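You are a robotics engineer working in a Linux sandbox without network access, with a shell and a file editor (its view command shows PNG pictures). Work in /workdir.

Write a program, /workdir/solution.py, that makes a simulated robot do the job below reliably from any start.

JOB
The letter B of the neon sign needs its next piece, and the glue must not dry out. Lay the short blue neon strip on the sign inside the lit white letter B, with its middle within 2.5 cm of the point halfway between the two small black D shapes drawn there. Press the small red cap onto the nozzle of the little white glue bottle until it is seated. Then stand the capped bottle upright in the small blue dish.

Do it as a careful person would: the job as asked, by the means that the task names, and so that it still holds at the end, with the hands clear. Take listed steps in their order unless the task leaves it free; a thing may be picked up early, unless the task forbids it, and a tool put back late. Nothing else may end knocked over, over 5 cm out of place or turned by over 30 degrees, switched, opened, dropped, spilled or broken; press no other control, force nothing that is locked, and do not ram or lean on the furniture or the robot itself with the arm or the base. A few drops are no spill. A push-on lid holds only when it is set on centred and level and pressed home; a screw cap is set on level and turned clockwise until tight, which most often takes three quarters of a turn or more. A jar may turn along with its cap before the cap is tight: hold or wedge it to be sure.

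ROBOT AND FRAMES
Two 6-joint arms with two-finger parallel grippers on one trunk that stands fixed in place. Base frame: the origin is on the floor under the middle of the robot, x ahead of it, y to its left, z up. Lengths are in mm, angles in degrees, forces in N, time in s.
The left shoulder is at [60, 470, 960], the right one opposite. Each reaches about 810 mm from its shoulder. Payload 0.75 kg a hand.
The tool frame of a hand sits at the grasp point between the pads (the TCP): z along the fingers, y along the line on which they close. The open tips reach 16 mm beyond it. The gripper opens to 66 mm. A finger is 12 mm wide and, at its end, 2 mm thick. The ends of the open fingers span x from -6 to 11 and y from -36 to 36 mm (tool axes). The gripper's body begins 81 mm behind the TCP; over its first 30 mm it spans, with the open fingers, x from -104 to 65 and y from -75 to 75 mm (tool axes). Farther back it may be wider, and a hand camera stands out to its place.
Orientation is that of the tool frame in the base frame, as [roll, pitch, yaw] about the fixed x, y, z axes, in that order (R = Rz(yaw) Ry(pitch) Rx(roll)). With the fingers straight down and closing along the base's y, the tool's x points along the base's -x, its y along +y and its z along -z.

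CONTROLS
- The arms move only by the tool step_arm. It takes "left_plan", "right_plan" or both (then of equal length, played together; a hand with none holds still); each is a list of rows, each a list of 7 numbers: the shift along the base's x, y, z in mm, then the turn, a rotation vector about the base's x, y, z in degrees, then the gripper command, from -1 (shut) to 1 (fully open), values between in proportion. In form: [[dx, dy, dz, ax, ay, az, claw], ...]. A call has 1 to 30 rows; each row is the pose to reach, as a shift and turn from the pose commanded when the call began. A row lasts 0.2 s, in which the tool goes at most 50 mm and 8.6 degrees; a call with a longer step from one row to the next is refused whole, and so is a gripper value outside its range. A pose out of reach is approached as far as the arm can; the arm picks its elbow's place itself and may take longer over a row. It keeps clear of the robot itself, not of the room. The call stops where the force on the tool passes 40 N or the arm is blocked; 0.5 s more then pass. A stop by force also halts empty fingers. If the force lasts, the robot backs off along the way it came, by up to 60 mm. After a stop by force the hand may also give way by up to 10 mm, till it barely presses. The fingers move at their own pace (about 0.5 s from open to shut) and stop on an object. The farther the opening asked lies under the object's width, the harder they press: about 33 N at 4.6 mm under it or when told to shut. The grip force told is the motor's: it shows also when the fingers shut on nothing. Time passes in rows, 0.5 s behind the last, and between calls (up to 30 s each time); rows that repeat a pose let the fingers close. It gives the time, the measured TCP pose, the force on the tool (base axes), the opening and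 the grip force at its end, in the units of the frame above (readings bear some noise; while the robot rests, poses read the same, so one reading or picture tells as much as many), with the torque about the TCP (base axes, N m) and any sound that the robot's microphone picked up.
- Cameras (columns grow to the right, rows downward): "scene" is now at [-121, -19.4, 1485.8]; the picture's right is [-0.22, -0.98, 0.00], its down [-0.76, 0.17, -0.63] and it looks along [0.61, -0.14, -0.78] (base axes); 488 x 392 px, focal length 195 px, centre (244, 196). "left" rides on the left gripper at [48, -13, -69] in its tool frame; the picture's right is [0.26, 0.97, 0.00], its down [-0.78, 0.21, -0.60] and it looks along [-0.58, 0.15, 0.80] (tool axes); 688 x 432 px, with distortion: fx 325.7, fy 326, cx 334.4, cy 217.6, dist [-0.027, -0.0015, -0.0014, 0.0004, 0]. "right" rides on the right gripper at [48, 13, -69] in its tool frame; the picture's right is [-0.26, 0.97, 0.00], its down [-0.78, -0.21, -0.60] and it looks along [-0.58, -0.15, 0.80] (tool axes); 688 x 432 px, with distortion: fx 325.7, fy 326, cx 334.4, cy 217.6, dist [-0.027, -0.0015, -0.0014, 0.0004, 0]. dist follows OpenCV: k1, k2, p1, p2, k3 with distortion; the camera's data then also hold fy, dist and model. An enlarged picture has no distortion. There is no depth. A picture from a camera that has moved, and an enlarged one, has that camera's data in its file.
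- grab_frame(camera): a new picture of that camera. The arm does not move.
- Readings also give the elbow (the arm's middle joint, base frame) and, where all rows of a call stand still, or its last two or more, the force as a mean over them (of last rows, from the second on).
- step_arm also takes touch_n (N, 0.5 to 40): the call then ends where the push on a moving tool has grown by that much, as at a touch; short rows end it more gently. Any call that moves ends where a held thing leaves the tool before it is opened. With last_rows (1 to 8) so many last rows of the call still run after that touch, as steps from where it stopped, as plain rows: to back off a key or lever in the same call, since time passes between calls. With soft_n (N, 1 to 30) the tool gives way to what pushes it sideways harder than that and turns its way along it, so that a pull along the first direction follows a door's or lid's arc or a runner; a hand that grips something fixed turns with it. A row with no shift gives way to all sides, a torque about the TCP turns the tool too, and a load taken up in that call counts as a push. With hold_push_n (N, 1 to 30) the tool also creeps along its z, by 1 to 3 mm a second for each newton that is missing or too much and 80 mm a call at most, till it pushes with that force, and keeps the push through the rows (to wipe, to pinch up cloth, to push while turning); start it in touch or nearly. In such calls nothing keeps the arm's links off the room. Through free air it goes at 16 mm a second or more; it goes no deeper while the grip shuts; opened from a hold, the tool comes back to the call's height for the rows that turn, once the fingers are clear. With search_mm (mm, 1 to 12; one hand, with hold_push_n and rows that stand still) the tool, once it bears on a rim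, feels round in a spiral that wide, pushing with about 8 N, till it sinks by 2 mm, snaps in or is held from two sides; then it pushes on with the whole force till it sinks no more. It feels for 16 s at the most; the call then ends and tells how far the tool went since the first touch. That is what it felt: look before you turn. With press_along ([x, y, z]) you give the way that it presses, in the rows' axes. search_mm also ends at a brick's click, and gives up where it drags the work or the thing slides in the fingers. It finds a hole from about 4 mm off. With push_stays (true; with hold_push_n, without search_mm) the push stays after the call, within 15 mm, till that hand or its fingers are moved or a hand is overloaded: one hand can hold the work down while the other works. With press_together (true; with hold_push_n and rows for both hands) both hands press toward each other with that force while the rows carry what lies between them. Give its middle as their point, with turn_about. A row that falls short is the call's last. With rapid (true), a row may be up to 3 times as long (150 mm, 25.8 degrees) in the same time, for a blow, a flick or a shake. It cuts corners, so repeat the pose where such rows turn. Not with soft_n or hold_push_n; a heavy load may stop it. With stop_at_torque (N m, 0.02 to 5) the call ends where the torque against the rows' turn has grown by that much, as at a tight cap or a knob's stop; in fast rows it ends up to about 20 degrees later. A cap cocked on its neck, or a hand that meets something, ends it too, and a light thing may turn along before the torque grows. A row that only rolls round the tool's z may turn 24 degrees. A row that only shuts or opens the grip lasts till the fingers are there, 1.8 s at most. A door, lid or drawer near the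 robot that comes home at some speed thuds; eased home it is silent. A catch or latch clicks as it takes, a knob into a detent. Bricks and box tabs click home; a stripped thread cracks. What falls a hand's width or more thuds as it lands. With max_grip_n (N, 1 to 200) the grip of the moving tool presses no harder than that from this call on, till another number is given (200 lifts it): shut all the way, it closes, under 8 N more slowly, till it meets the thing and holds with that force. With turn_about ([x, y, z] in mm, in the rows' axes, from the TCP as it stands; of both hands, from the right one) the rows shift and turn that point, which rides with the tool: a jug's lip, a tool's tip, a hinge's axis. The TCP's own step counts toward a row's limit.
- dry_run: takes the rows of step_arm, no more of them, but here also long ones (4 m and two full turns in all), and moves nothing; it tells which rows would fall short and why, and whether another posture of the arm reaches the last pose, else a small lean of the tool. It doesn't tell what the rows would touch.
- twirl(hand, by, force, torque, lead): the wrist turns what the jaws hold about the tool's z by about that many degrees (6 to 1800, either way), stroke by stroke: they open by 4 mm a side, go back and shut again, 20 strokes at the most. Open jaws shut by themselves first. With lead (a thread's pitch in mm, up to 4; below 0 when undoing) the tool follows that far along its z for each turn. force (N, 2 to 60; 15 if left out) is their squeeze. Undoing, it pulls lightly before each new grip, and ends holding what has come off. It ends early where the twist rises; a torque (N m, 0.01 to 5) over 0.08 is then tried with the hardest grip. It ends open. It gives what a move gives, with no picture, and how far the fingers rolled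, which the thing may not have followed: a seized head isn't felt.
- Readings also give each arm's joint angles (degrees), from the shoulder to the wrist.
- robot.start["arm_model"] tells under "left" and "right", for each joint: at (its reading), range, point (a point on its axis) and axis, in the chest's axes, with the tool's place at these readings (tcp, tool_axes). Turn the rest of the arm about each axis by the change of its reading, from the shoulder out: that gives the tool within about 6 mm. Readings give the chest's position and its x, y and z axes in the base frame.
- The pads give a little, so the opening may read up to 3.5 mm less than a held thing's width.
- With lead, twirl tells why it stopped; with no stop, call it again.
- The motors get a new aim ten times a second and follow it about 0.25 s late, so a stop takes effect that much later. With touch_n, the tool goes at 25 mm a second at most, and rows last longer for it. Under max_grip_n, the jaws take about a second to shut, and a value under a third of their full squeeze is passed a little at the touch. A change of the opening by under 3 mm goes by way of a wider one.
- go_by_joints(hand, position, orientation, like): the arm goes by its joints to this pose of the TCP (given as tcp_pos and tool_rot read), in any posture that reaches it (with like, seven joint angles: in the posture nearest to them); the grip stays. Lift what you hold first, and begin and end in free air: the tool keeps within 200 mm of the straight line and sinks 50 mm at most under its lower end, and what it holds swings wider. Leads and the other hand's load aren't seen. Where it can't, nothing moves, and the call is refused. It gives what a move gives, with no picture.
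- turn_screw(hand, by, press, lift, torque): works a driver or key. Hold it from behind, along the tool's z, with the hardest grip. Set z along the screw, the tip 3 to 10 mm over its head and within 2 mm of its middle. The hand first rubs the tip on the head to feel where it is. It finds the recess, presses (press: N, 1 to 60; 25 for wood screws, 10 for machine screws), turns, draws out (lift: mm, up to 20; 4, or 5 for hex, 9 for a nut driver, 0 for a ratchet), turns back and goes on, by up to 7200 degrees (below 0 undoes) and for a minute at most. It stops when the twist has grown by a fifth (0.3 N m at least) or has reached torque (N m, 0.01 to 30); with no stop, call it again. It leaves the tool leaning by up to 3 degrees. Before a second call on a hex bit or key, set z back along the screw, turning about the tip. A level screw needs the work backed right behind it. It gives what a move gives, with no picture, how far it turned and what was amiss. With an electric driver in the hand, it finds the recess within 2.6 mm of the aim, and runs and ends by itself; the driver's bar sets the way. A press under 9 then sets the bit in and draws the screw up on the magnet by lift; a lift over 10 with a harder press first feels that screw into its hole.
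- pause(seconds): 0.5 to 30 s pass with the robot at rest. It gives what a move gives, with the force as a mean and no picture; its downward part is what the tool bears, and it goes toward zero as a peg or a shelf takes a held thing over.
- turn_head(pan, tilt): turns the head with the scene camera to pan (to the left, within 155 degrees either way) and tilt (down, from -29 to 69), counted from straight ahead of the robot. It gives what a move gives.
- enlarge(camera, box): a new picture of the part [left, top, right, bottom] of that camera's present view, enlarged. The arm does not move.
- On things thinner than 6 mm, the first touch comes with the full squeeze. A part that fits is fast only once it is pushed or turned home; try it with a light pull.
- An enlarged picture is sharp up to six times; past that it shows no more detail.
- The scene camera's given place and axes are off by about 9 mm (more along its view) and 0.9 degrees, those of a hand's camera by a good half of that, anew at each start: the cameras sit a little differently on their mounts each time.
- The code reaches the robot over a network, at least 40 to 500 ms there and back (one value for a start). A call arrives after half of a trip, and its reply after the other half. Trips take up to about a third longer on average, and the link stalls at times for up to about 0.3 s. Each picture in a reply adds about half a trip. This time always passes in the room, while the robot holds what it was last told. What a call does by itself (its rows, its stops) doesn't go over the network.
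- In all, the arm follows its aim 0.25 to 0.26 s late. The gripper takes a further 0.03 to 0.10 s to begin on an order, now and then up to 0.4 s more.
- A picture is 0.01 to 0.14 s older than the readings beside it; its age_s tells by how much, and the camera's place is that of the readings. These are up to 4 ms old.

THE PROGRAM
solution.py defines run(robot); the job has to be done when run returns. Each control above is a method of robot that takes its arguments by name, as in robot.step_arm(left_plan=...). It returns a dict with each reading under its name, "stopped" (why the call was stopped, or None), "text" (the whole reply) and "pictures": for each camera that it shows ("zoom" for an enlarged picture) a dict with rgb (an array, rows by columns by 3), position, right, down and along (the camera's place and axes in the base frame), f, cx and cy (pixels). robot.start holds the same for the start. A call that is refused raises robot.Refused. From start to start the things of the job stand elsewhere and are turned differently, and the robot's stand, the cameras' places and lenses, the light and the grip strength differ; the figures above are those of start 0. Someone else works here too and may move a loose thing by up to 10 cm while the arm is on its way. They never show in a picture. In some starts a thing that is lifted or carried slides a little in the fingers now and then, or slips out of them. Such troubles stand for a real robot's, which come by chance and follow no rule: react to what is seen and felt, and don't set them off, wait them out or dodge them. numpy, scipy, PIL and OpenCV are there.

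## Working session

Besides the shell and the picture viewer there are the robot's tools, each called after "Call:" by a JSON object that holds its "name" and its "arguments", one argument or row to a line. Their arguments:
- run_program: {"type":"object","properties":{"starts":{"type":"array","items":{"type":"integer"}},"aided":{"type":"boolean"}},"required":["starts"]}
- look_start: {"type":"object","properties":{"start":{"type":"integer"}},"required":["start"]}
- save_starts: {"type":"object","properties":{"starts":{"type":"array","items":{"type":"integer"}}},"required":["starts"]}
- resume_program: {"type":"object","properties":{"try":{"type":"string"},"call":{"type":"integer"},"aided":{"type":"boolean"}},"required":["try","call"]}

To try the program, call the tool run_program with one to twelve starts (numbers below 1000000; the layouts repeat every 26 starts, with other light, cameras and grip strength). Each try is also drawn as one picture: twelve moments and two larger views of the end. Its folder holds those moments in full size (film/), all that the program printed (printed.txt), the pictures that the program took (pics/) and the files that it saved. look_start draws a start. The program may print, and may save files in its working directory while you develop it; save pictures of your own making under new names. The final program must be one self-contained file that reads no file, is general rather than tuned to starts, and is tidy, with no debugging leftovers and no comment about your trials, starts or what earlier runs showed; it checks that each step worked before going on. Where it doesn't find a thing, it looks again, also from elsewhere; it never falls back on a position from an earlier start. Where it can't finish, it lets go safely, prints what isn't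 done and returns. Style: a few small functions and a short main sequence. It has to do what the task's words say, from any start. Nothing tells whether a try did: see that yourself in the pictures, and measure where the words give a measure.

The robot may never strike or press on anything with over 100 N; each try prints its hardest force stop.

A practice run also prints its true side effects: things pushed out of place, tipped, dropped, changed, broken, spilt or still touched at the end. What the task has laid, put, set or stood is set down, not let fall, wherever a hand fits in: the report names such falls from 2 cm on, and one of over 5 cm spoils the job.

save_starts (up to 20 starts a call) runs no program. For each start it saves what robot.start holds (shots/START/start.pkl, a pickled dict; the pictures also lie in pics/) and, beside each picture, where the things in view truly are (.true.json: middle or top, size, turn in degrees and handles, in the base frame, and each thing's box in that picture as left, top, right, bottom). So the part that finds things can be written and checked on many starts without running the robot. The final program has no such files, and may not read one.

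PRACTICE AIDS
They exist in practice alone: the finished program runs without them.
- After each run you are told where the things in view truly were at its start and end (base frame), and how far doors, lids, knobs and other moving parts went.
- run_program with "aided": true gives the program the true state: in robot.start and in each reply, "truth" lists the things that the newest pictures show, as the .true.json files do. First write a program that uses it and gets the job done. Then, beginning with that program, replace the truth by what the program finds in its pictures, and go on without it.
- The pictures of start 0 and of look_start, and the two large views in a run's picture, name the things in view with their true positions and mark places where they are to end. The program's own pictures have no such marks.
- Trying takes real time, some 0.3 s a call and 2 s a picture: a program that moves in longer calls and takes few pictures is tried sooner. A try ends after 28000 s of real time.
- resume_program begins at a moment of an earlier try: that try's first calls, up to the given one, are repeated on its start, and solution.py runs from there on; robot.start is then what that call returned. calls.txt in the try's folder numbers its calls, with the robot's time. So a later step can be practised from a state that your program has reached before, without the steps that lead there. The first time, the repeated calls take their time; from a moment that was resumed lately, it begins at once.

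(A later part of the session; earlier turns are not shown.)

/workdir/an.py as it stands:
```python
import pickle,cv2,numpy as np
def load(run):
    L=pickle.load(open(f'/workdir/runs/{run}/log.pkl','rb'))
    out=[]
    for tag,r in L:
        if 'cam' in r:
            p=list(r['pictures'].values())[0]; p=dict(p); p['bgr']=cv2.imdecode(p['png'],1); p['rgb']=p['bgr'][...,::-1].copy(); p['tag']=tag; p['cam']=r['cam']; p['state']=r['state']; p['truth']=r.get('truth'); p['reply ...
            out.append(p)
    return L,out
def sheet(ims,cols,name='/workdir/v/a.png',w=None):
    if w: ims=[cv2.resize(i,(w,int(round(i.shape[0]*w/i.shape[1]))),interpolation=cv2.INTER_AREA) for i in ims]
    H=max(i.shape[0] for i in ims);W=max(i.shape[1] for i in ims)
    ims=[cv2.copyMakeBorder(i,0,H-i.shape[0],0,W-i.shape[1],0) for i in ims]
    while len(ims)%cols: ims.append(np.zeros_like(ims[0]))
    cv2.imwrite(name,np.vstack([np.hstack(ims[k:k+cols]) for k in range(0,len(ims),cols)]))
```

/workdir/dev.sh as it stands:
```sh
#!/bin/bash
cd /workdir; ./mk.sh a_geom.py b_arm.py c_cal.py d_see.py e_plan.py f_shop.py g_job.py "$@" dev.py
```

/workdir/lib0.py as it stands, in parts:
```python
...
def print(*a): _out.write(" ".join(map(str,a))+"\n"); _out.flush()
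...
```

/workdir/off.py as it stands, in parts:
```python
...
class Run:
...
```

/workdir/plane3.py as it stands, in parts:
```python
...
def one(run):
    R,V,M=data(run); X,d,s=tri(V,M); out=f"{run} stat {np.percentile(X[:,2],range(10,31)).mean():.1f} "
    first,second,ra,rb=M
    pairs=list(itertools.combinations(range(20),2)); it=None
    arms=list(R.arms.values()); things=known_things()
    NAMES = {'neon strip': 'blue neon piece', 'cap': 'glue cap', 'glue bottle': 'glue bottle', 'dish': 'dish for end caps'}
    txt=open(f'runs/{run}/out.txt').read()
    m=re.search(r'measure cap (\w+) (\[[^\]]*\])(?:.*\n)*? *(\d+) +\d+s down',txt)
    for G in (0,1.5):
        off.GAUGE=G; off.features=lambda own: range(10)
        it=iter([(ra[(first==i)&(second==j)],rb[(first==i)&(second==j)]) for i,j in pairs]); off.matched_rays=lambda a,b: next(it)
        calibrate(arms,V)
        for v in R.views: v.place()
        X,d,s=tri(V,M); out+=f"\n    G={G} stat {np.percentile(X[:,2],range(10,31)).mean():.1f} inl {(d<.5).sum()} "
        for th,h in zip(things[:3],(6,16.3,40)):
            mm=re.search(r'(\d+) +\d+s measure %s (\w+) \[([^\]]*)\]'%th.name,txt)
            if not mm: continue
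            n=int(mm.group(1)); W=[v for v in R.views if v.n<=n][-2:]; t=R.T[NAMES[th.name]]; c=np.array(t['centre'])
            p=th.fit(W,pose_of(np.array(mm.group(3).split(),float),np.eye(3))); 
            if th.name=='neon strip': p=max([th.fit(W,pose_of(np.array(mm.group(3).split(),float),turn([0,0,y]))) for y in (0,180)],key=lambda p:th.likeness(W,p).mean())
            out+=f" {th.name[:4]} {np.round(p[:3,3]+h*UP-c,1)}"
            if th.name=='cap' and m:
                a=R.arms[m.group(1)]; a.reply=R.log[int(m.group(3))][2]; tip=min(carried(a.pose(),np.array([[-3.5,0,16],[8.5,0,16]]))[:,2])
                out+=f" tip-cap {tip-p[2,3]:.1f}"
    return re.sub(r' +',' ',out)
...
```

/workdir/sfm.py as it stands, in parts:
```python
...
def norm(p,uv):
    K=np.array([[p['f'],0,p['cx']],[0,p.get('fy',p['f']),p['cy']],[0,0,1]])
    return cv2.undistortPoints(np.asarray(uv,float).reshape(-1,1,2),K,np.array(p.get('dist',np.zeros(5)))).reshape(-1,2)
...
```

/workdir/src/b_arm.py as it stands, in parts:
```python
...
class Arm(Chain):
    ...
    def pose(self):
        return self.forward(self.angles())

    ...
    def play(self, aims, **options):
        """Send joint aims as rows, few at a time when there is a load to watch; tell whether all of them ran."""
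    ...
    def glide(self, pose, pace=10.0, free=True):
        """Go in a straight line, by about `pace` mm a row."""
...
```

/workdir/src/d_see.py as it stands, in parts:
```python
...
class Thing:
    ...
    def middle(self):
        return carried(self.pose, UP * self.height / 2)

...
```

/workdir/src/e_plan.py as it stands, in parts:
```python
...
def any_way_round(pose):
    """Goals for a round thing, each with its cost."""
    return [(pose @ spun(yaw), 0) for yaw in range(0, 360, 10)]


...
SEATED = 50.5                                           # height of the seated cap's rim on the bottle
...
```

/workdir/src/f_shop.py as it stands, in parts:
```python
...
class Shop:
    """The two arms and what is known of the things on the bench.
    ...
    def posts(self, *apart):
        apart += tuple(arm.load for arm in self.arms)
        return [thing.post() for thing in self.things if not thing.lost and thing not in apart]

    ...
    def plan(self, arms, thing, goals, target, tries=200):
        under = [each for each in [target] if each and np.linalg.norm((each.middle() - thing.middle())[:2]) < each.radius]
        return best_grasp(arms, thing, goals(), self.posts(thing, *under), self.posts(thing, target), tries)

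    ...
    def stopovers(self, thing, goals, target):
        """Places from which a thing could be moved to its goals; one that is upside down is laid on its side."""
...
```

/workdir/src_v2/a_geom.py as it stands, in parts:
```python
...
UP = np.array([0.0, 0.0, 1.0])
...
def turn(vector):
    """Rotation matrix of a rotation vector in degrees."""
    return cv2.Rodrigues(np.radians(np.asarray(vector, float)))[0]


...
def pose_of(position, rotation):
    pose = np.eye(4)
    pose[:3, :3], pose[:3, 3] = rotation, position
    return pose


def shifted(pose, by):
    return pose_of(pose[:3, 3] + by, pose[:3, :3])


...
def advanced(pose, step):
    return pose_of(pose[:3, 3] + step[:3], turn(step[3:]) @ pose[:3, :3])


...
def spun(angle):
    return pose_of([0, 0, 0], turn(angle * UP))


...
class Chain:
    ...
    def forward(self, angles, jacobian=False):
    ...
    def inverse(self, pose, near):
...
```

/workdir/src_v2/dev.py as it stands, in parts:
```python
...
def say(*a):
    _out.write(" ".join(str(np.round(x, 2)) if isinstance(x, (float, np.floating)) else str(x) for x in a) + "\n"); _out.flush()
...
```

```bash
cd /workdir && cat > tmove.py <<'E'
from off import *
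import json,off
R=Run('022_start58'); rng=np.random.default_rng(int(sys.argv[2]) if len(sys.argv)>2 else 0); mode=sys.argv[1]
def layout(s):
    T={}
    for f in glob.glob(f'/workdir/shots/{s}/pics/*.true.json'):
        d=json.load(open(f)); d=d if isinstance(d,list) else d.get('things',d.get('truth',list(d.values())[0]))
        for t in d: T[t['name']]=t
    g=lambda n:np.array((T[n].get('centre') or T[n].get('top'))[:2])
    shop=Shop(types.SimpleNamespace(start=R.log[0][2])); c=g('glue cap')
    for t,p in zip(shop.things,([*(c+[198,40]),855],[*c,850],[*g('glue bottle'),850],[*g('dish for end caps'),850],[*(c+[192,138]),850])):
        t.pose=pose_of(p,np.eye(3)); t.lost=False
    shop.letter=pose_of([*(c+[133,-49]),854],np.eye(3))
    homes=[t.middle()*[1,1,0] for t in (shop.cap,shop.bottle,shop.dish)]
    shop.spots=[(a+b)/2 for a,b in itertools.combinations_with_replacement(homes,2)]
    return shop,c
def route(shop,thing,goals,target):
    m=shop.plan(shop.arms,thing,goals,target)
    if m: thing.pose=m.goal; return f'{m.cost:4.1f}'
    S=shop.stopovers(thing,goals,target); m=shop.plan(shop.arms,thing,lambda:S,None)
    if not m: return 'NONE'
    thing.pose=m.goal; m=shop.plan(shop.arms,thing,goals,target)
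    if not m: return 'NON2'
    thing.pose=m.goal; return 'stop'
count={}
for s in range(26):
    out=f'{s:2d}'
    for k in range(4):
        shop,c=layout(s); th=shop.things[k] if mode=='move' else shop.bottle
        for _ in range(100):
            a=rng.uniform(0,6.3); d=rng.uniform(50,100) if mode=='move' else rng.uniform(20,60); p=th.pose[:3,3]+[d*np.cos(a),d*np.sin(a),0]
            if p[0]-min(th.radius,35)>c[0]-30 and all(np.linalg.norm(p[:2]-q[:2])>q[2]+th.radius*.8+5+25*(mode!='move') for q in shop.posts(th)): break
        old=th.pose; res=[]
        if mode=='move':
            th.pose=pose_of(p,th.pose[:3,:3])
            res.append(route(shop,shop.strip,lambda:[(shop.letter@spun(y),6*np.sin(np.radians(y))**2) for y in range(0,360,5)],None))
            res.append(route(shop,shop.cap,lambda:any_way_round(shifted(shop.bottle.pose,SEATED*UP)),shop.bottle))
        else: th.pose=pose_of(p,turn(rng.uniform(0,360)*UP))@th.rests[1]
        shop.things.remove(shop.cap)
        res.append(route(shop,shop.bottle,lambda:any_way_round(shifted(shop.dish.pose,4*UP)),shop.dish))
        out+=f' | {th.name[:4]} {p[:2].round().astype(int)} '+' '.join(res)
        count[th.name]=count.get(th.name,0)+any('NON' in r for r in res)
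    print(out,flush=True)
print(count)
E
(timeout 550 python3 tmove.py move > /tmp/m.txt &) ; timeout 550 python3 tmove.py lie > /tmp/l.txt; sleep 5; cat /tmp/m.txt /tmp/l.txt
```

```text
 0 | neon [537 -69]  3.1  0.5  0.1 | cap [429 -47]  7.9  1.0  0.1 | glue [470 -36] NONE  0.4  1.1 | dish [409 137]  7.9  0.5  0.1
 1 | neon [561 -10]  7.6  0.0  0.0 | cap [323 -68]  5.6  0.3  0.0 | glue [363  54]  5.6  0.1  0.0 | dish [399 253]  5.6  0.0  0.0
 2 | neon [539 -93]  2.4  0.5  0.0 | cap [479 -60] 11.1  1.6  0.0 | glue [427 124]  7.9  0.5  0.0 | dish [457 240]  7.9  0.5  0.0
 3 | neon [469   1]  4.3  0.0  0.0 | cap [341  70]  5.6  1.1  0.0 | glue [429 153]  5.6  0.0  0.0 | dish [399 162]  5.6  0.0  0.7
 4 | neon [492 -93]  1.4  0.3  0.6 | cap [ 386 -108]  2.4  0.3  0.6 | glue [439  63]  2.4  1.4  0.6 | dish [473  76]  2.4  0.3  0.2
 5 | neon [512   9]  5.4  0.0  0.0 | cap [450  18]  5.7  0.3  0.0 | glue [413 109]  4.5  0.0  0.0 | dish [474 334]  4.5  0.0  0.0
 6 | neon [667 -62] 19.5  0.5  0.1 | cap [473 -51] 13.9  2.1  0.1 | glue [488 128]  7.9  0.5  0.0 | dish [398 207]  7.9  0.5  0.1
 7 | neon [487 -87]  1.4  0.4  0.0 | cap [ 464 -138]  2.4  0.4  0.0 | glue [368 -19]  2.4  0.1  0.2 | dish [403  96]  2.4  0.4  0.5
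 8 | neon [676  58] 27.2  0.1  0.0 | cap [460  -4]  8.4  0.5  0.0 | glue [510 160]  8.6  0.1  0.0 | dish [441 403]  8.6  0.1  0.0
 9 | neon [ 625 -109]  4.2  0.5  0.0 | cap [426 -64]  4.0  0.5  0.0 | glue [415 -28]  4.0  0.2  0.5 | dish [388 226]  4.0  0.5  0.0
10 | neon [613 -44]  9.3  0.2  0.0 | cap [446 -26] 10.2  0.7  0.0 | glue [457  55] NONE  0.2  0.2 | dish [513 212]  9.3  0.2  0.0
11 | neon [499 126] stop  0.0  0.0 | cap [448  44]  4.9  0.3  0.0 | glue [493 169]  5.5  0.0  0.0 | dish [411 304]  4.5  0.0  0.0
12 | neon [631 -39] 13.8  0.7  0.1 | cap [416 -99]  8.4  0.7  0.1 | glue [431 -34] 10.3  0.2  0.7 | dish [469  93]  7.9  0.7  0.5
13 | neon [619 -67]  6.6  0.5  0.0 | cap [433   5]  7.9  0.9  0.0 | glue [450  75]  7.9  0.5  0.1 | dish [502 169]  7.9  0.5  0.0
 0 | glue [412  28] stop | glue [484  57] stop | glue [394  21]  9.3 | glue [481  32] stop
 1 | glue [326  96]  7.9 | glue [345 145]  8.0 | glue [371 112]  7.6 | glue [357  76] NONE
 2 | glue [376 103]  8.0 | glue [396  15]  9.8 | glue [386  44] 12.6 | glue [392  90] stop
 3 | glue [387  95] 11.3 | glue [359  71] 11.2 | glue [337  51]  9.4 | glue [343  50] stop
 4 | glue [369  61]  7.7 | glue [376  75]  7.7 | glue [390  70]  7.7 | glue [378  54]  7.6
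 5 | glue [384 177] stop | glue [458 184] stop | glue [434 131] stop | glue [448 178] 11.7
 6 | glue [464  29] stop | glue [421  19]  7.1 | glue [409   0] stop | glue [420   7]  7.3
 7 | glue [411  31]  9.2 | glue [411  66]  8.0 | glue [396  17]  8.5 | glue [390  69] stop
 8 | glue [462 222] 10.2 | glue [422 128]  8.2 | glue [434 218] stop | glue [490 173]  8.5
 9 | glue [374 -11]  9.7 | glue [428  49]  8.8 | glue [409  41]  8.6 | glue [385  -2]  7.8
10 | glue [386  96] 14.1 | glue [439  69]  8.5 | glue [445  59] stop | glue [426  53] stop
11 | glue [432 106] stop | glue [442 121] stop | glue [467 118] stop | glue [367 103] stop
12 | glue [431 -25] NONE | glue [374  19]  7.1 | glue [455  59]  7.7 | glue [384  -2]  7.0
13 | glue [368  42]  9.2 | glue [394  50]  9.4 | glue [405  70]  9.1 | glue [412  45] stop
14 | glue [374  57]  9.5 | glue [375  74] stop | glue [337  91] 10.7 | glue [371  48]  9.3
15 | glue [351   5]  7.4 | glue [392  -2] NONE | glue [367  83]  7.8 | glue [369  85] NONE
16 | glue [431 -41]  7.0 | glue [411 -60] stop | glue [407 -48]  7.2 | glue [376  10]  6.8
17 | glue [349  65] 12.4 | glue [395  50] 12.4 | glue [395  83]  8.0 | glue [393  56]  8.6
18 | glue [503  40] NONE | glue [503  54]  8.6 | glue [511  30] NONE | glue [520  30]  8.4
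19 | glue [473 -28] 16.0 | glue [459 -24]  7.1 | glue [422 -35]  7.2 | glue [453 -22]  7.1
20 | glue [418  45]  7.0 | glue [419   7]  7.5 | glue [421  91]  6.9 | glue [417  96]  6.5
21 | glue [377  99] NONE | glue [404  98]  8.5 | glue [396 124] stop | glue [358  95] stop
22 | glue [521 -77]  7.7 | glue [512 -59]  9.7 | glue [ 448 -105]  7.2 | glue [493 -72] stop
23 | glue [430 -23]  8.0 | glue [479   7]  8.3 | glue [455 -46]  7.3 | glue [432 -45]  6.9
24 | glue [372  58]  8.2 | glue [397  64]  8.6 | glue [400  35]  8.7 | glue [377  55]  8.7
25 | glue [328 107] 11.2 | glue [324  95] stop | glue [330  85]  9.1 | glue [325  87]  9.5
{'glue bottle': 7}
```

```bash
cd /workdir && tail -13 /tmp/m.txt; cat tl.py | head -30; python3 tl.py $(ls runs | grep -E "^022") | head -30
cat > src/x8.py <<'E'

# ---- dev: falsify beliefs as if someone had moved a thing
_STATE = {}
def _rng(robot):
    if 'rng' not in _STATE:
        rng = _STATE['rng'] = np.random.default_rng(int(abs(sum(robot.start['left_tcp_pos']) + 3 * sum(robot.start['right_tcp_pos'])) * 10))
        for n in ('neon strip', 'cap', 'glue bottle', 'dish'): _STATE[n] = int(rng.integers(0, 3))
    return _STATE['rng']
def _falsify(shop, thing, when):
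    rng = _rng(shop.arms[0].robot)
    if _STATE.get(thing.name) != when: return
    _STATE[thing.name] = None
    for _ in range(200):
        a, r = rng.uniform(0, 6.28), rng.uniform(12, 100); d = np.array([r * np.cos(a), r * np.sin(a), 0]); p = thing.middle() + d
        if 350 < p[0] < 600 and all(np.linalg.norm(p[:2] - q[:2]) > q[2] + thing.radius + 10 for q in shop.posts(thing)): break
    say('INJECT move', thing.name, when, d)
    thing.pose = shifted(thing.pose, d)
    for v in thing.views: v.pose = shifted(v.pose, d)
_me, _co = Shop.measure, Shop.confirm
def _measure(self, thing, arm, guesses=()):
    _falsify(self, thing, 0); _me(self, thing, arm, guesses); _falsify(self, thing, 1); _falsify(self, thing, 2) if thing.name == 'dish' else None
def _confirm(self, thing, arm):
    ok = _co(self, thing, arm)
    return ok
Shop.measure, Shop.confirm = _measure, _confirm
E
sed -i 's/_STATE\[n\] = int(rng.integers(0, 3))/_STATE[n] = int(rng.integers(0, 2))/' src/x8.py; ./dev.sh x8.py
```

```text
10 | neon [613 -44]  9.3  0.2  0.0 | cap [446 -26] 10.2  0.7  0.0 | glue [457  55] NONE  0.2  0.2 | dish [513 212]  9.3  0.2  0.0
11 | neon [499 126] stop  0.0  0.0 | cap [448  44]  4.9  0.3  0.0 | glue [493 169]  5.5  0.0  0.0 | dish [411 304]  4.5  0.0  0.0
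12 | neon [631 -39] 13.8  0.7  0.1 | cap [416 -99]  8.4  0.7  0.1 | glue [431 -34] 10.3  0.2  0.7 | dish [469  93]  7.9  0.7  0.5
13 | neon [619 -67]  6.6  0.5  0.0 | cap [433   5]  7.9  0.9  0.0 | glue [450  75]  7.9  0.5  0.1 | dish [502 169]  7.9  0.5  0.0
14 | neon [607  20] 14.2  0.0  0.0 | cap [382 -22]  8.2  0.2  0.0 | glue [443 133]  5.7  0.0  0.0 | dish [450 225]  5.6  0.0  0.0
15 | neon [ 630 -172]  2.5  0.3  0.4 | cap [ 456 -205]  2.4  0.6  0.4 | glue [394 116]  2.4  2.3  0.3 | dish [486 118]  2.4  0.3  0.1
16 | neon [ 602 -190]  1.6  0.1  0.2 | cap [ 412 -233]  2.4  0.1  0.2 | glue [463  19]  2.4  0.9  0.4 | dish [487 139]  2.4  0.1  0.2
17 | neon [457  36]  9.2  0.0  0.0 | cap [370 -47]  6.4  0.4  0.0 | glue [391  17] 14.0  0.3  0.1 | dish [338 237]  5.6  0.0  0.0
18 | neon [574 -85]  3.2  0.9  0.5 | cap [ 428 -203]  7.4  0.9  0.5 | glue [525  78]  7.3  2.5  0.5 | dish [497  89]  7.3  0.9  0.6
19 | neon [726 -81] NONE  0.6  0.4 | cap [ 494 -147]  7.4  0.6  0.4 | glue [496 -54] 16.0  0.5  1.9 | dish [524 174]  7.3  0.6  0.4
20 | neon [ 592 -204]  1.2  1.1  0.9 | cap [ 494 -207]  4.5  1.1  0.9 | glue [467 119]  3.6 stop  0.9 | dish [520 -46]  3.6  1.1  1.0
21 | neon [480  50]  3.6  0.0  0.0 | cap [321 -23]  3.5  0.1  0.0 | glue [414  98]  7.8  0.0  0.0 | dish [427 299]  3.5  0.0  0.0
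22 | neon [ 685 -140]  7.4  0.2  0.7 | cap [ 450 -235]  4.3  0.2  0.7 | glue [555 -63] 12.1  1.0  0.9 | dish [446  96]  3.6  0.2  1.7
"""timeline of true moves of things in a run"""
import pickle,sys,numpy as np
for run in sys.argv[1:]:
    D=pickle.load(open(f'/workdir/runs/{run}/log.pkl','rb')); last={}
    print('==',run)
    for n,(name,kw,r) in enumerate(D['log']):
        for t in r.get('truth',[]):
            if t['name'] in ('blue neon piece','glue cap','glue bottle','dish for end caps','nearly used up roll of clear tape'):
                c=np.array(t.get('centre') or t['top']); 
                if t['name'] in last and np.linalg.norm(c-last[t['name']])>6:
                    tcp=[r.get(s+'_tcp_pos') for s in ('left','right')]
                    near=min((np.linalg.norm(np.array(p)-c) for p in tcp if p),default=-1)
                    if near>45 or 'dish' in t['name'] or 'tape' in t['name']: print(n,name,t['name'][:10],last[t['name']],'->',c,'tilt',t.get('tilt'),'tcp dist',round(near))
                    last[t['name']]=c
                last.setdefault(t['name'],c)
== 022_start52
65 step_arm glue cap [384. -58. 955.] -> [384. -57. 866.] tilt 0 tcp dist 86
== 022_start55
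== 022_start58
67 step_arm glue cap [382. -60. 940.] -> [382. -60. 866.] tilt 0 tcp dist 75
== 022_start59
68 step_arm glue cap [383.  -2. 969.] -> [383.  -1. 866.] tilt 0 tcp dist 102
== 022_start60
69 step_arm glue cap [440. 110. 973.] -> [439. 110. 866.] tilt 0 tcp dist 106
== 022_start61
== 022_start62
65 step_arm glue cap [381.  -9. 915.] -> [380. -10. 866.] tilt 0 tcp dist 48
== 022_start63
70 step_arm glue cap [421. 123. 972.] -> [436.  37. 862.] tilt 98 tcp dist 137
109 step_arm glue cap [436.  37. 862.] -> [436.  48. 862.] tilt 98 tcp dist 49
```

Call:
{"name": "run_program", "arguments": {
  "starts": [64,65,66,67,68,69],
  "aided": true
}}

```text
start 64: the program ran to its end; ended at 417 s after 218 calls; force stops 0; side effects: none; picture: runs/026_start64/film.png
truly, at the start (base frame, mm): blue neon piece middle [578.0, -20.0, 860.0], turned 0.0 degrees; neon sign middle [578.0, -426.0, 857.0], turned -90.0 degrees; glue bottle middle [420.0, 30.0, 890.0], turned -90.0 degrees; dish for end caps top [390.0, 131.0, 854.0], turned 74.0 degrees; glue cap middle [380.0, -60.0, 866.0], turned -90.0 degrees; silicone end cap middle [350.0, -393.0, 857.0], turned -120.0 degrees; nearly used up roll of clear tape middle [572.0, 78.0, 873.0], turned -90.0 degrees; yellow and black pliers middle [622.0, -171.0, 859.0], turned -67.0 degrees; short jack lead middle [579.0, 166.0, 852.0]; iron cord middle [617.0, 140.0, 888.0]; tube of solder wire middle [500.0, 370.0, 857.0], turned -4.0 degrees; moving handle of the yellow and black pliers middle [637.0, -158.0, 859.0], turned to -0.0 degrees (shut 0.0, open 32.0); power jack with screw terminals middle [612.0, 171.0, 856.0], turned 160.0 degrees
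truly, at the end (base frame, mm): blue neon piece middle [514.0, -108.0, 860.0], turned 15.0 degrees; neon sign middle [578.0, -426.0, 857.0], turned -90.0 degrees; glue bottle middle [390.0, 133.0, 894.0], turned -93.0 degrees; dish for end caps top [390.0, 131.0, 854.0], turned 74.0 degrees; silicone end cap middle [350.0, -393.0, 857.0], turned -120.0 degrees; glue cap middle [390.0, 133.0, 921.0], turned -102.0 degrees; grinding wheel middle [373.0, 545.0, 915.0], turned to 0.0 degrees (shut 0.0, open 360.0); neon flex end middle [360.0, -526.0, 865.0]; tube of solder wire middle [500.0, 370.0, 857.0], turned -4.0 degrees; longer bendable neon piece middle [534.0, -382.0, 860.0], turned -96.0 degrees; segment middle [533.0, -394.0, 860.0], turned to 0.0 degrees (shut -60.0, open 60.0); segment middle [532.0, -404.0, 860.0], turned to 0.0 degrees (shut -60.0, open 60.0); segment middle [531.0, -415.0, 860.0], turned to 0.0 degrees (shut -60.0, open 60.0); white pen cup top [568.0, 488.0, 854.0], turned -90.0 degrees; short jack lead middle [579.0, 166.0, 852.0]
truly, parts that move: moving handle of the yellow and black pliers turns from 0 (shut) to 32 (open) degrees: -0 at the start, -0 to -0 on the way, -0 at the end; grinding wheel turns from 0 (shut) to 360 (open) degrees: 0 at the start, 0 to 0 on the way, 0 at the end; moving handle of the orange side pliers turns from 0 (shut) to 32 (open) degrees: 0 at the start, 0 to 0 on the way, 0 at the end; soldering station switch turns from -12 (shut) to 12 (open) degrees: 12 at the start, 12 to 12 on the way, 12 at the end; temperature dial turns from 0 (shut) to 270 (open) degrees: 180 at the start, 180 to 180 on the way, 180 at the end; segment turns from -60 (shut) to 60 (open) degrees: 0 at the start, 0 to 0 on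 the way, 0 at the end; segment turns from -60 (shut) to 60 (open) degrees: 0 at the start, 0 to 0 on the way, 0 at the end; segment turns from -60 (shut) to 60 (open) degrees: 0 at the start, 0 to 0 on the way, 0 at the end

start 65: the program ran to its end; ended at 511 s after 275 calls; force stops 0; side effects: none; picture: runs/026_start65/film.png
truly, at the start (base frame, mm): blue neon piece middle [578.0, -20.0, 860.0], turned 0.0 degrees; neon sign middle [578.0, -426.0, 857.0], turned -90.0 degrees; glue bottle middle [372.0, 83.0, 890.0], turned 135.0 degrees; dish for end caps top [413.0, 165.0, 854.0], turned 162.0 degrees; glue cap middle [380.0, -60.0, 866.0], turned -90.0 degrees; silicone end cap middle [350.0, -393.0, 857.0], turned -120.0 degrees; nearly used up roll of clear tape middle [572.0, 78.0, 873.0], turned -90.0 degrees; short jack lead middle [579.0, 166.0, 852.0]; iron cord middle [617.0, 140.0, 888.0]; tube of solder wire middle [500.0, 370.0, 857.0], turned -4.0 degrees; power jack with screw terminals middle [612.0, 171.0, 856.0], turned 160.0 degrees; yellow and black pliers middle [622.0, -171.0, 859.0], turned -67.0 degrees; moving handle of the yellow and black pliers middle [637.0, -158.0, 859.0], turned to -0.0 degrees (shut 0.0, open 32.0)
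truly, at the end (base frame, mm): blue neon piece middle [517.0, -109.0, 860.0], turned 13.0 degrees; neon sign middle [578.0, -426.0, 857.0], turned -90.0 degrees; glue bottle middle [411.0, 165.0, 894.0], turned 151.0 degrees; dish for end caps top [413.0, 165.0, 854.0], turned 162.0 degrees; silicone end cap middle [350.0, -393.0, 857.0], turned -120.0 degrees; glue cap middle [411.0, 165.0, 921.0], turned -59.0 degrees; grinding wheel middle [373.0, 545.0, 915.0], turned to 0.0 degrees (shut 0.0, open 360.0); neon flex end middle [360.0, -526.0, 865.0]; tube of solder wire middle [500.0, 370.0, 857.0], turned -4.0 degrees; short jack lead middle [579.0, 166.0, 852.0]
truly, parts that move: moving handle of the yellow and black pliers turns from 0 (shut) to 32 (open) degrees: -0 at the start, -0 to -0 on the way, 0 at the end; grinding wheel turns from 0 (shut) to 360 (open) degrees: 0 at the start, 0 to 0 on the way, 0 at the end; moving handle of the orange side pliers turns from 0 (shut) to 32 (open) degrees: 0 at the start, 0 to 0 on the way, 0 at the end; soldering station switch turns from -12 (shut) to 12 (open) degrees: 12 at the start, 12 to 12 on the way, 12 at the end; temperature dial turns from 0 (shut) to 270 (open) degrees: 180 at the start, 180 to 180 on the way, 180 at the end; segment turns from -60 (shut) to 60 (open) degrees: 0 at the start, 0 to 0 on the way, -0 at the end; segment turns from -60 (shut) to 60 (open) degrees: 0 at the start, 0 to 0 on the way, 0 at the end; segment turns from -60 (shut) to 60 (open) degrees: 0 at the start, 0 to 0 on the way, 0 at the end

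start 66: the program ran to its end; ended at 524 s after 260 calls; force stops 0; side effects: none; picture: runs/026_start66/film.png
truly, at the start (base frame, mm): blue neon piece middle [528.0, 30.0, 860.0], turned 0.0 degrees; neon sign middle [528.0, -376.0, 857.0], turned -90.0 degrees; glue bottle middle [363.0, 100.0, 890.0], turned 41.0 degrees; dish for end caps top [391.0, 188.0, 854.0], turned 147.0 degrees; glue cap middle [330.0, -10.0, 866.0], turned -90.0 degrees; nearly used up roll of clear tape middle [522.0, 128.0, 873.0], turned -90.0 degrees; yellow bottle top middle [526.0, 148.0, 855.0], turned -90.0 degrees; short jack lead middle [529.0, 216.0, 852.0]; iron cord middle [567.0, 190.0, 888.0]; power jack with screw terminals middle [562.0, 221.0, 856.0], turned 160.0 degrees; silicone end cap middle [300.0, -343.0, 857.0], turned -120.0 degrees; yellow and black pliers middle [572.0, -121.0, 859.0], turned -67.0 degrees; tube of solder wire middle [450.0, 420.0, 857.0], turned -4.0 degrees; orange side pliers middle [605.0, 272.0, 855.0], turned 11.0 degrees; moving handle of the yellow and black pliers middle [587.0, -108.0, 859.0], turned to -0.0 degrees (shut 0.0, open 32.0); moving handle of the orange side pliers middle [593.0, 292.0, 855.0], turned to 0.0 degrees (shut 0.0, open 32.0)
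truly, at the end (base frame, mm): blue neon piece middle [465.0, -60.0, 860.0], turned -27.0 degrees; neon sign middle [528.0, -376.0, 857.0], turned -90.0 degrees; glue bottle middle [390.0, 188.0, 894.0], turned 55.0 degrees; dish for end caps top [391.0, 188.0, 854.0], turned 147.0 degrees; silicone end cap middle [300.0, -343.0, 857.0], turned -120.0 degrees; glue cap middle [390.0, 188.0, 921.0], turned -59.0 degrees; neon flex end middle [310.0, -476.0, 865.0]; tube of solder wire middle [450.0, 420.0, 857.0], turned -4.0 degrees; longer bendable neon piece middle [484.0, -332.0, 860.0], turned -96.0 degrees; segment middle [483.0, -344.0, 860.0], turned to 0.0 degrees (shut -60.0, open 60.0); segment middle [482.0, -355.0, 860.0], turned to 0.0 degrees (shut -60.0, open 60.0); segment middle [481.0, -365.0, 860.0], turned to 0.0 degrees (shut -60.0, open 60.0); grinding wheel middle [323.0, 595.0, 915.0], turned to 0.0 degrees (shut 0.0, open 360.0); short jack lead middle [529.0, 216.0, 852.0]; nearly used up roll of clear tape middle [522.0, 128.0, 873.0], turned -90.0 degrees; iron cord middle [567.0, 190.0, 888.0]
truly, parts that move: moving handle of the yellow and black pliers turns from 0 (shut) to 32 (open) degrees: -0 at the start, -0 to -0 on the way, 0 at the end; moving handle of the orange side pliers turns from 0 (shut) to 32 (open) degrees: 0 at the start, 0 to 0 on the way, 0 at the end; grinding wheel turns from 0 (shut) to 360 (open) degrees: 0 at the start, 0 to 0 on the way, 0 at the end; segment turns from -60 (shut) to 60 (open) degrees: 0 at the start, 0 to 0 on the way, 0 at the end; soldering station switch turns from -12 (shut) to 12 (open) degrees: 12 at the start, 12 to 12 on the way, 12 at the end; temperature dial turns from 0 (shut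) to 270 (open) degrees: 180 at the start, 180 to 180 on the way, 180 at the end; segment turns from -60 (shut) to 60 (open) degrees: 0 at the start, 0 to 0 on the way, 0 at the end; segment turns from -60 (shut) to 60 (open) degrees: 0 at the start, 0 to 0 on the way, 0 at the end

start 67: the program ran to its end; ended at 455 s after 202 calls; force stops 0; side effects: none; picture: runs/026_start67/film.png
truly, at the start (base frame, mm): blue neon piece middle [578.0, -120.0, 860.0], turned 0.0 degrees; neon sign middle [578.0, -526.0, 857.0], turned -90.0 degrees; glue bottle middle [365.0, 30.0, 890.0], turned -135.0 degrees; dish for end caps top [446.0, 28.0, 854.0], turned 89.0 degrees; glue cap middle [380.0, -160.0, 866.0], turned -90.0 degrees; silicone end cap middle [350.0, -493.0, 857.0], turned -120.0 degrees; yellow and black pliers middle [622.0, -271.0, 859.0], turned -67.0 degrees; nearly used up roll of clear tape middle [572.0, -22.0, 873.0], turned -90.0 degrees; moving handle of the yellow and black pliers middle [637.0, -258.0, 859.0], turned to -0.0 degrees (shut 0.0, open 32.0); short jack lead middle [579.0, 66.0, 852.0]; tube of solder wire middle [500.0, 270.0, 857.0], turned -4.0 degrees; iron cord middle [617.0, 40.0, 888.0]; power jack with screw terminals middle [612.0, 71.0, 856.0], turned 160.0 degrees; black side pliers middle [672.0, -343.0, 859.0], turned -93.0 degrees; moving handle of the black side pliers middle [690.0, -344.0, 859.0], turned to 0.0 degrees (shut 0.0, open 32.0); grinding wheel middle [373.0, 445.0, 915.0], turned to 0.0 degrees (shut 0.0, open 360.0)
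truly, at the end (base frame, mm): blue neon piece middle [515.0, -209.0, 860.0], turned 14.0 degrees; neon sign middle [578.0, -526.0, 857.0], turned -90.0 degrees; glue bottle middle [445.0, 34.0, 894.0], turned -139.0 degrees; dish for end caps top [446.0, 28.0, 854.0], turned 89.0 degrees; grinding wheel middle [373.0, 445.0, 915.0], turned to 0.0 degrees (shut 0.0, open 360.0); silicone end cap middle [350.0, -493.0, 857.0], turned -120.0 degrees; cap of the black marker middle [538.0, 407.0, 986.0], turned -152.0 degrees; cap of the white paint marker middle [547.0, 426.0, 1006.0], turned -155.0 degrees; tube of solder wire middle [500.0, 270.0, 857.0], turned -4.0 degrees; cap of the green capped pen middle [588.0, 423.0, 1000.0], turned -169.0 degrees; white pen cup top [568.0, 388.0, 854.0], turned -90.0 degrees; glue cap middle [445.0, 34.0, 921.0], turned -97.0 degrees; neon flex end middle [361.0, -626.0, 865.0]; longer bendable neon piece middle [534.0, -482.0, 860.0], turned -96.0 degrees; segment middle [533.0, -494.0, 860.0], turned to 0.0 degrees (shut -60.0, open 60.0); yellow and black pliers middle [622.0, -271.0, 859.0], turned -67.0 degrees
truly, parts that move: moving handle of the yellow and black pliers turns from 0 (shut) to 32 (open) degrees: -0 at the start, -0 to -0 on the way, -0 at the end; moving handle of the black side pliers turns from 0 (shut) to 32 (open) degrees: 0 at the start, 0 to 0 on the way, 0 at the end; grinding wheel turns from 0 (shut) to 360 (open) degrees: 0 at the start, 0 to 0 on the way, 0 at the end; moving handle of the orange side pliers turns from 0 (shut) to 32 (open) degrees: 0 at the start, 0 to 0 on the way, 0 at the end; temperature dial turns from 0 (shut) to 270 (open) degrees: 180 at the start, 180 to 180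 on the way, 180 at the end; soldering station switch turns from -12 (shut) to 12 (open) degrees: 12 at the start, 12 to 12 on the way, 12 at the end; segment turns from -60 (shut) to 60 (open) degrees: 0 at the start, 0 to 0 on the way, 0 at the end; moving handle of the long nose pliers turns from 0 (shut) to 32 (open) degrees: 0 at the start, 0 to 0 on the way, 0 at the end

start 68: the program ran to its end; ended at 566 s after 271 calls; force stops 0; side effects: none; picture: runs/026_start68/film.png
truly, at the start (base frame, mm): blue neon piece middle [578.0, -120.0, 860.0], turned 0.0 degrees; neon sign middle [578.0, -526.0, 857.0], turned -90.0 degrees; glue bottle middle [379.0, -18.0, 890.0], turned -88.0 degrees; dish for end caps top [398.0, 141.0, 854.0], turned 98.0 degrees; glue cap middle [380.0, -160.0, 866.0], turned -90.0 degrees; nearly used up roll of clear tape middle [572.0, -22.0, 873.0], turned -90.0 degrees; tube of solder wire middle [500.0, 270.0, 857.0], turned -4.0 degrees; short jack lead middle [579.0, 66.0, 852.0]; yellow and black pliers middle [622.0, -271.0, 859.0], turned -67.0 degrees; iron cord middle [617.0, 40.0, 888.0]; power jack with screw terminals middle [612.0, 71.0, 856.0], turned 160.0 degrees; moving handle of the yellow and black pliers middle [637.0, -258.0, 859.0], turned to -0.0 degrees (shut 0.0, open 32.0); silicone end cap middle [350.0, -493.0, 857.0], turned -120.0 degrees; grinding wheel middle [373.0, 445.0, 915.0], turned to 0.0 degrees (shut 0.0, open 360.0); orange side pliers middle [655.0, 122.0, 855.0], turned 11.0 degrees; moving handle of the orange side pliers middle [643.0, 142.0, 855.0], turned to 0.0 degrees (shut 0.0, open 32.0)
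truly, at the end (base frame, mm): blue neon piece middle [516.0, -208.0, 860.0], turned 13.0 degrees; neon sign middle [578.0, -526.0, 857.0], turned -90.0 degrees; glue bottle middle [399.0, 140.0, 894.0], turned -68.0 degrees; dish for end caps top [398.0, 141.0, 854.0], turned 98.0 degrees; grinding wheel middle [373.0, 445.0, 915.0], turned to 0.0 degrees (shut 0.0, open 360.0); glue cap middle [399.0, 140.0, 921.0], turned -66.0 degrees; silicone end cap middle [350.0, -493.0, 857.0], turned -120.0 degrees; tube of solder wire middle [500.0, 270.0, 857.0], turned -4.0 degrees; white pen cup top [568.0, 388.0, 854.0], turned -90.0 degrees; neon flex end middle [360.0, -626.0, 865.0]; longer bendable neon piece middle [534.0, -482.0, 860.0], turned -96.0 degrees
truly, parts that move: moving handle of the yellow and black pliers turns from 0 (shut) to 32 (open) degrees: -0 at the start, -0 to -0 on the way, 0 at the end; grinding wheel turns from 0 (shut) to 360 (open) degrees: 0 at the start, 0 to 0 on the way, 0 at the end; moving handle of the orange side pliers turns from 0 (shut) to 32 (open) degrees: 0 at the start, 0 to 0 on the way, 0 at the end; soldering station switch turns from -12 (shut) to 12 (open) degrees: 12 at the start, 12 to 12 on the way, 12 at the end; temperature dial turns from 0 (shut) to 270 (open) degrees: 180 at the start, 180 to 180 on the way, 180 at the end; segment turns from -60 (shut) to 60 (open) degrees: 0 at the start, 0 to 0 on the way, 0 at the end; moving handle of the black side pliers turns from 0 (shut) to 32 (open) degrees: 0 at the start, 0 to 0 on the way, 0 at the end; moving handle of the long nose pliers turns from 0 (shut) to 32 (open) degrees: 0 at the start, 0 to 0 on the way, 0 at the end

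start 69: the program ran to its end; ended at 503 s after 262 calls; force stops 0; side effects: none; picture: runs/026_start69/film.png
truly, at the start (base frame, mm): blue neon piece middle [528.0, 30.0, 860.0], turned 0.0 degrees; neon sign middle [528.0, -376.0, 857.0], turned -90.0 degrees; glue bottle middle [370.0, 80.0, 890.0], turned -90.0 degrees; dish for end caps top [384.0, 183.0, 854.0], turned -24.0 degrees; glue cap middle [330.0, -10.0, 866.0], turned -90.0 degrees; silicone end cap middle [300.0, -343.0, 857.0], turned -120.0 degrees; nearly used up roll of clear tape middle [522.0, 128.0, 873.0], turned -90.0 degrees; yellow bottle top middle [526.0, 148.0, 855.0], turned -90.0 degrees; yellow and black pliers middle [572.0, -121.0, 859.0], turned -67.0 degrees; iron cord middle [567.0, 190.0, 888.0]; short jack lead middle [529.0, 216.0, 852.0]; moving handle of the yellow and black pliers middle [587.0, -108.0, 859.0], turned to -0.0 degrees (shut 0.0, open 32.0); power jack with screw terminals middle [562.0, 221.0, 856.0], turned 160.0 degrees; black side pliers middle [622.0, -193.0, 859.0], turned -93.0 degrees; tube of solder wire middle [450.0, 420.0, 857.0], turned -4.0 degrees; orange side pliers middle [605.0, 272.0, 855.0], turned 11.0 degrees
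truly, at the end (base frame, mm): blue neon piece middle [466.0, -59.0, 860.0], turned -28.0 degrees; neon sign middle [528.0, -376.0, 857.0], turned -90.0 degrees; glue bottle middle [382.0, 184.0, 894.0], turned -69.0 degrees; dish for end caps top [384.0, 183.0, 854.0], turned -24.0 degrees; silicone end cap middle [300.0, -343.0, 857.0], turned -120.0 degrees; glue cap middle [382.0, 184.0, 921.0], turned -66.0 degrees; neon flex end middle [310.0, -476.0, 865.0]; tube of solder wire middle [450.0, 420.0, 857.0], turned -4.0 degrees; longer bendable neon piece middle [484.0, -332.0, 860.0], turned -96.0 degrees; segment middle [483.0, -344.0, 860.0], turned to -0.0 degrees (shut -60.0, open 60.0); segment middle [482.0, -354.0, 860.0], turned to -0.0 degrees (shut -60.0, open 60.0); segment middle [481.0, -365.0, 860.0], turned to 0.0 degrees (shut -60.0, open 60.0); grinding wheel middle [323.0, 595.0, 915.0], turned to 0.0 degrees (shut 0.0, open 360.0); short jack lead middle [529.0, 216.0, 852.0]; nearly used up roll of clear tape middle [522.0, 128.0, 873.0], turned -90.0 degrees; iron cord middle [567.0, 190.0, 888.0]
truly, parts that move: moving handle of the yellow and black pliers turns from 0 (shut) to 32 (open) degrees: -0 at the start, -0 to -0 on the way, 0 at the end; grinding wheel turns from 0 (shut) to 360 (open) degrees: 0 at the start, 0 to 0 on the way, 0 at the end; moving handle of the orange side pliers turns from 0 (shut) to 32 (open) degrees: 0 at the start, 0 to 0 on the way, 0 at the end; soldering station switch turns from -12 (shut) to 12 (open) degrees: 12 at the start, 12 to 12 on the way, 12 at the end; segment turns from -60 (shut) to 60 (open) degrees: 0 at the start, 0 to 0 on the way, -0 at the end; segment turns from -60 (shut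) to 60 (open) degrees: 0 at the start, 0 to 0 on the way, -0 at the end; segment turns from -60 (shut) to 60 (open) degrees: 0 at the start, 0 to 0 on the way, 0 at the end; temperature dial turns from 0 (shut) to 270 (open) degrees: 180 at the start, 180 to 180 on the way, 180 at the end
```

```bash
cd /workdir && grep -HE "RESULT|SETBACK|TROUBLE|STOPPED|thud|Error|INJECT" runs/026_start*/out.txt | sed -E 's/runs\/026_start//; s/\/out.txt//; s/ +/ /g'
```

```text
64:INJECT move neon strip 0 [-67.77 -68.03 0. ]
64: 63 140s SETBACK the neon strip does not stay where it was seen
64:INJECT move glue bottle 0 [ 6.28 -16.02 0. ]
64:INJECT move cap 0 [ 65.23 -51.59 0. ]
64:121 248s SETBACK the cap does not stay where it was seen
64:INJECT move dish 0 [68.04 21.09 0. ]
64:RESULT strip [ 1. -5. 3.] tilt 0 cap [ 0. 0. 27.] bottle [ 0. 2. 40.]
65:INJECT move neon strip 1 [-37.86 -33.44 0. ]
65: 51 122s SETBACK the neon strip does not stay where it was seen
65: 70 159s SETBACK the neon strip does not stay where it was seen
65:INJECT move glue bottle 1 [ 78.94 -34.67 0. ]
65:INJECT move cap 1 [-12.62 -9.54 0. ]
65:133 266s SETBACK the cap does not stay where it was seen
65:150 300s SETBACK the glue bottle does not stay where it was seen
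65:INJECT move dish 0 [ 1.7 64.82 0. ]
65:RESULT strip [ 4. -6. 3.] tilt 0 cap [ 0. 0. 27.] bottle [-2. 0. 40.]
66:INJECT move neon strip 1 [-53.06 -77.98 0. ]
66: 54 128s SETBACK the neon strip does not stay where it was seen
66: 77 180s SETBACK the neon strip does not stay where it was seen
66:INJECT move glue bottle 1 [ 17.83 -14.63 0. ]
66:INJECT move cap 0 [62.59 53.1 0. ]
66:145 312s SETBACK the cap does not stay where it was seen
66:INJECT move dish 0 [-4.67 79.5 0. ]
66:RESULT strip [ 2. -7. 3.] tilt 0 cap [ 0. 0. 27.] bottle [-1. 0. 40.]
67:INJECT move neon strip 1 [-25.63 -20.45 0. ]
67: 51 142s SETBACK the neon strip does not stay where it was seen
67:INJECT move glue bottle 0 [ -8.68 -42.34 0. ]
67:INJECT move cap 0 [-22.3 -11.48 0. ]
67:INJECT move dish 0 [11.6 -7.65 0. ]
67:RESULT strip [ 2. -6. 3.] tilt 0 cap [ 0. 0. 27.] bottle [-1. 6. 40.]
68:INJECT move neon strip 1 [-61.07 -47.95 0. ]
68: 51 130s SETBACK the neon strip does not stay where it was seen
68: 71 174s SETBACK the neon strip does not stay where it was seen
68:INJECT move glue bottle 0 [ 23.57 -30.18 0. ]
68:129 287s SETBACK the glue bottle does not stay where it was seen
68:INJECT move cap 1 [ -9.29 -18.52 0. ]
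68:141 318s SETBACK the cap does not stay where it was seen
68:INJECT move dish 1 [ 39.12 -35.2 0. ]
68:RESULT strip [ 3. -5. 3.] tilt 0 cap [ 0. 0. 27.] bottle [ 1. -1. 40.]
69:INJECT move neon strip 1 [-74.54 19.35 0. ]
69: 54 126s SETBACK the neon strip does not stay where it was seen
69: 74 167s SETBACK the neon strip does not stay where it was seen
69:INJECT move glue bottle 1 [ 19.78 -10.15 0. ]
69:INJECT move cap 1 [25.49 38.36 0. ]
69:124 258s SETBACK the cap does not stay where it was seen
69:150 313s SETBACK the cap does not stay where it was seen
69:INJECT move dish 1 [ 14.07 -22.4 0. ]
69:RESULT strip [ 3. -6. 3.] tilt 0 cap [ 0. 0. 27.] bottle [-2. 1. 40.]
```

```bash
cd /workdir && cat > src/x9.py <<'E'

# ---- dev: let the bottle fall over once, leaning away from the bench's edge
def lay_strip(shop):
    return True
_bo = Shop.bring_over
_STATE = {}
def _tipping(self, arm, goals, target, height):
    if arm.load is self.bottle and not _STATE:
        _STATE['done'] = True
        rng = np.random.default_rng(int(abs(sum(arm.robot.start['left_tcp_pos'])) * 10))
        pose = shifted(arm.pose(), 22 * UP)
        arm.glide(pose)
        a = np.radians(rng.uniform(-90, 20))
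        arm.glide(advanced(pose, np.r_[0, 0, 0, 27 * np.cross(UP, [np.cos(a), np.sin(a), 0])]))
        say('INJECT tip', (arm.pose() @ arm.held)[:3, 2])
        arm.robot.step_arm(**{f'{arm.side}_plan': [[0, 0, 0, 0, 0, 0, 1]] * 2 + [[0, 0, 30, 0, 0, 0, 1], [0, 0, 60, 0, 0, 0, 1], [0, 0, 60, 0, 0, 0, 1]]})
        arm.aim = arm.inverse(shifted(arm.forward(arm.aim), 60 * UP), arm.aim)
        arm.play([arm.aim] * 4)
    return _bo(self, arm, goals, target, height)
Shop.bring_over = _tipping
E
./dev.sh x9.py
```

```text
(no output)
```

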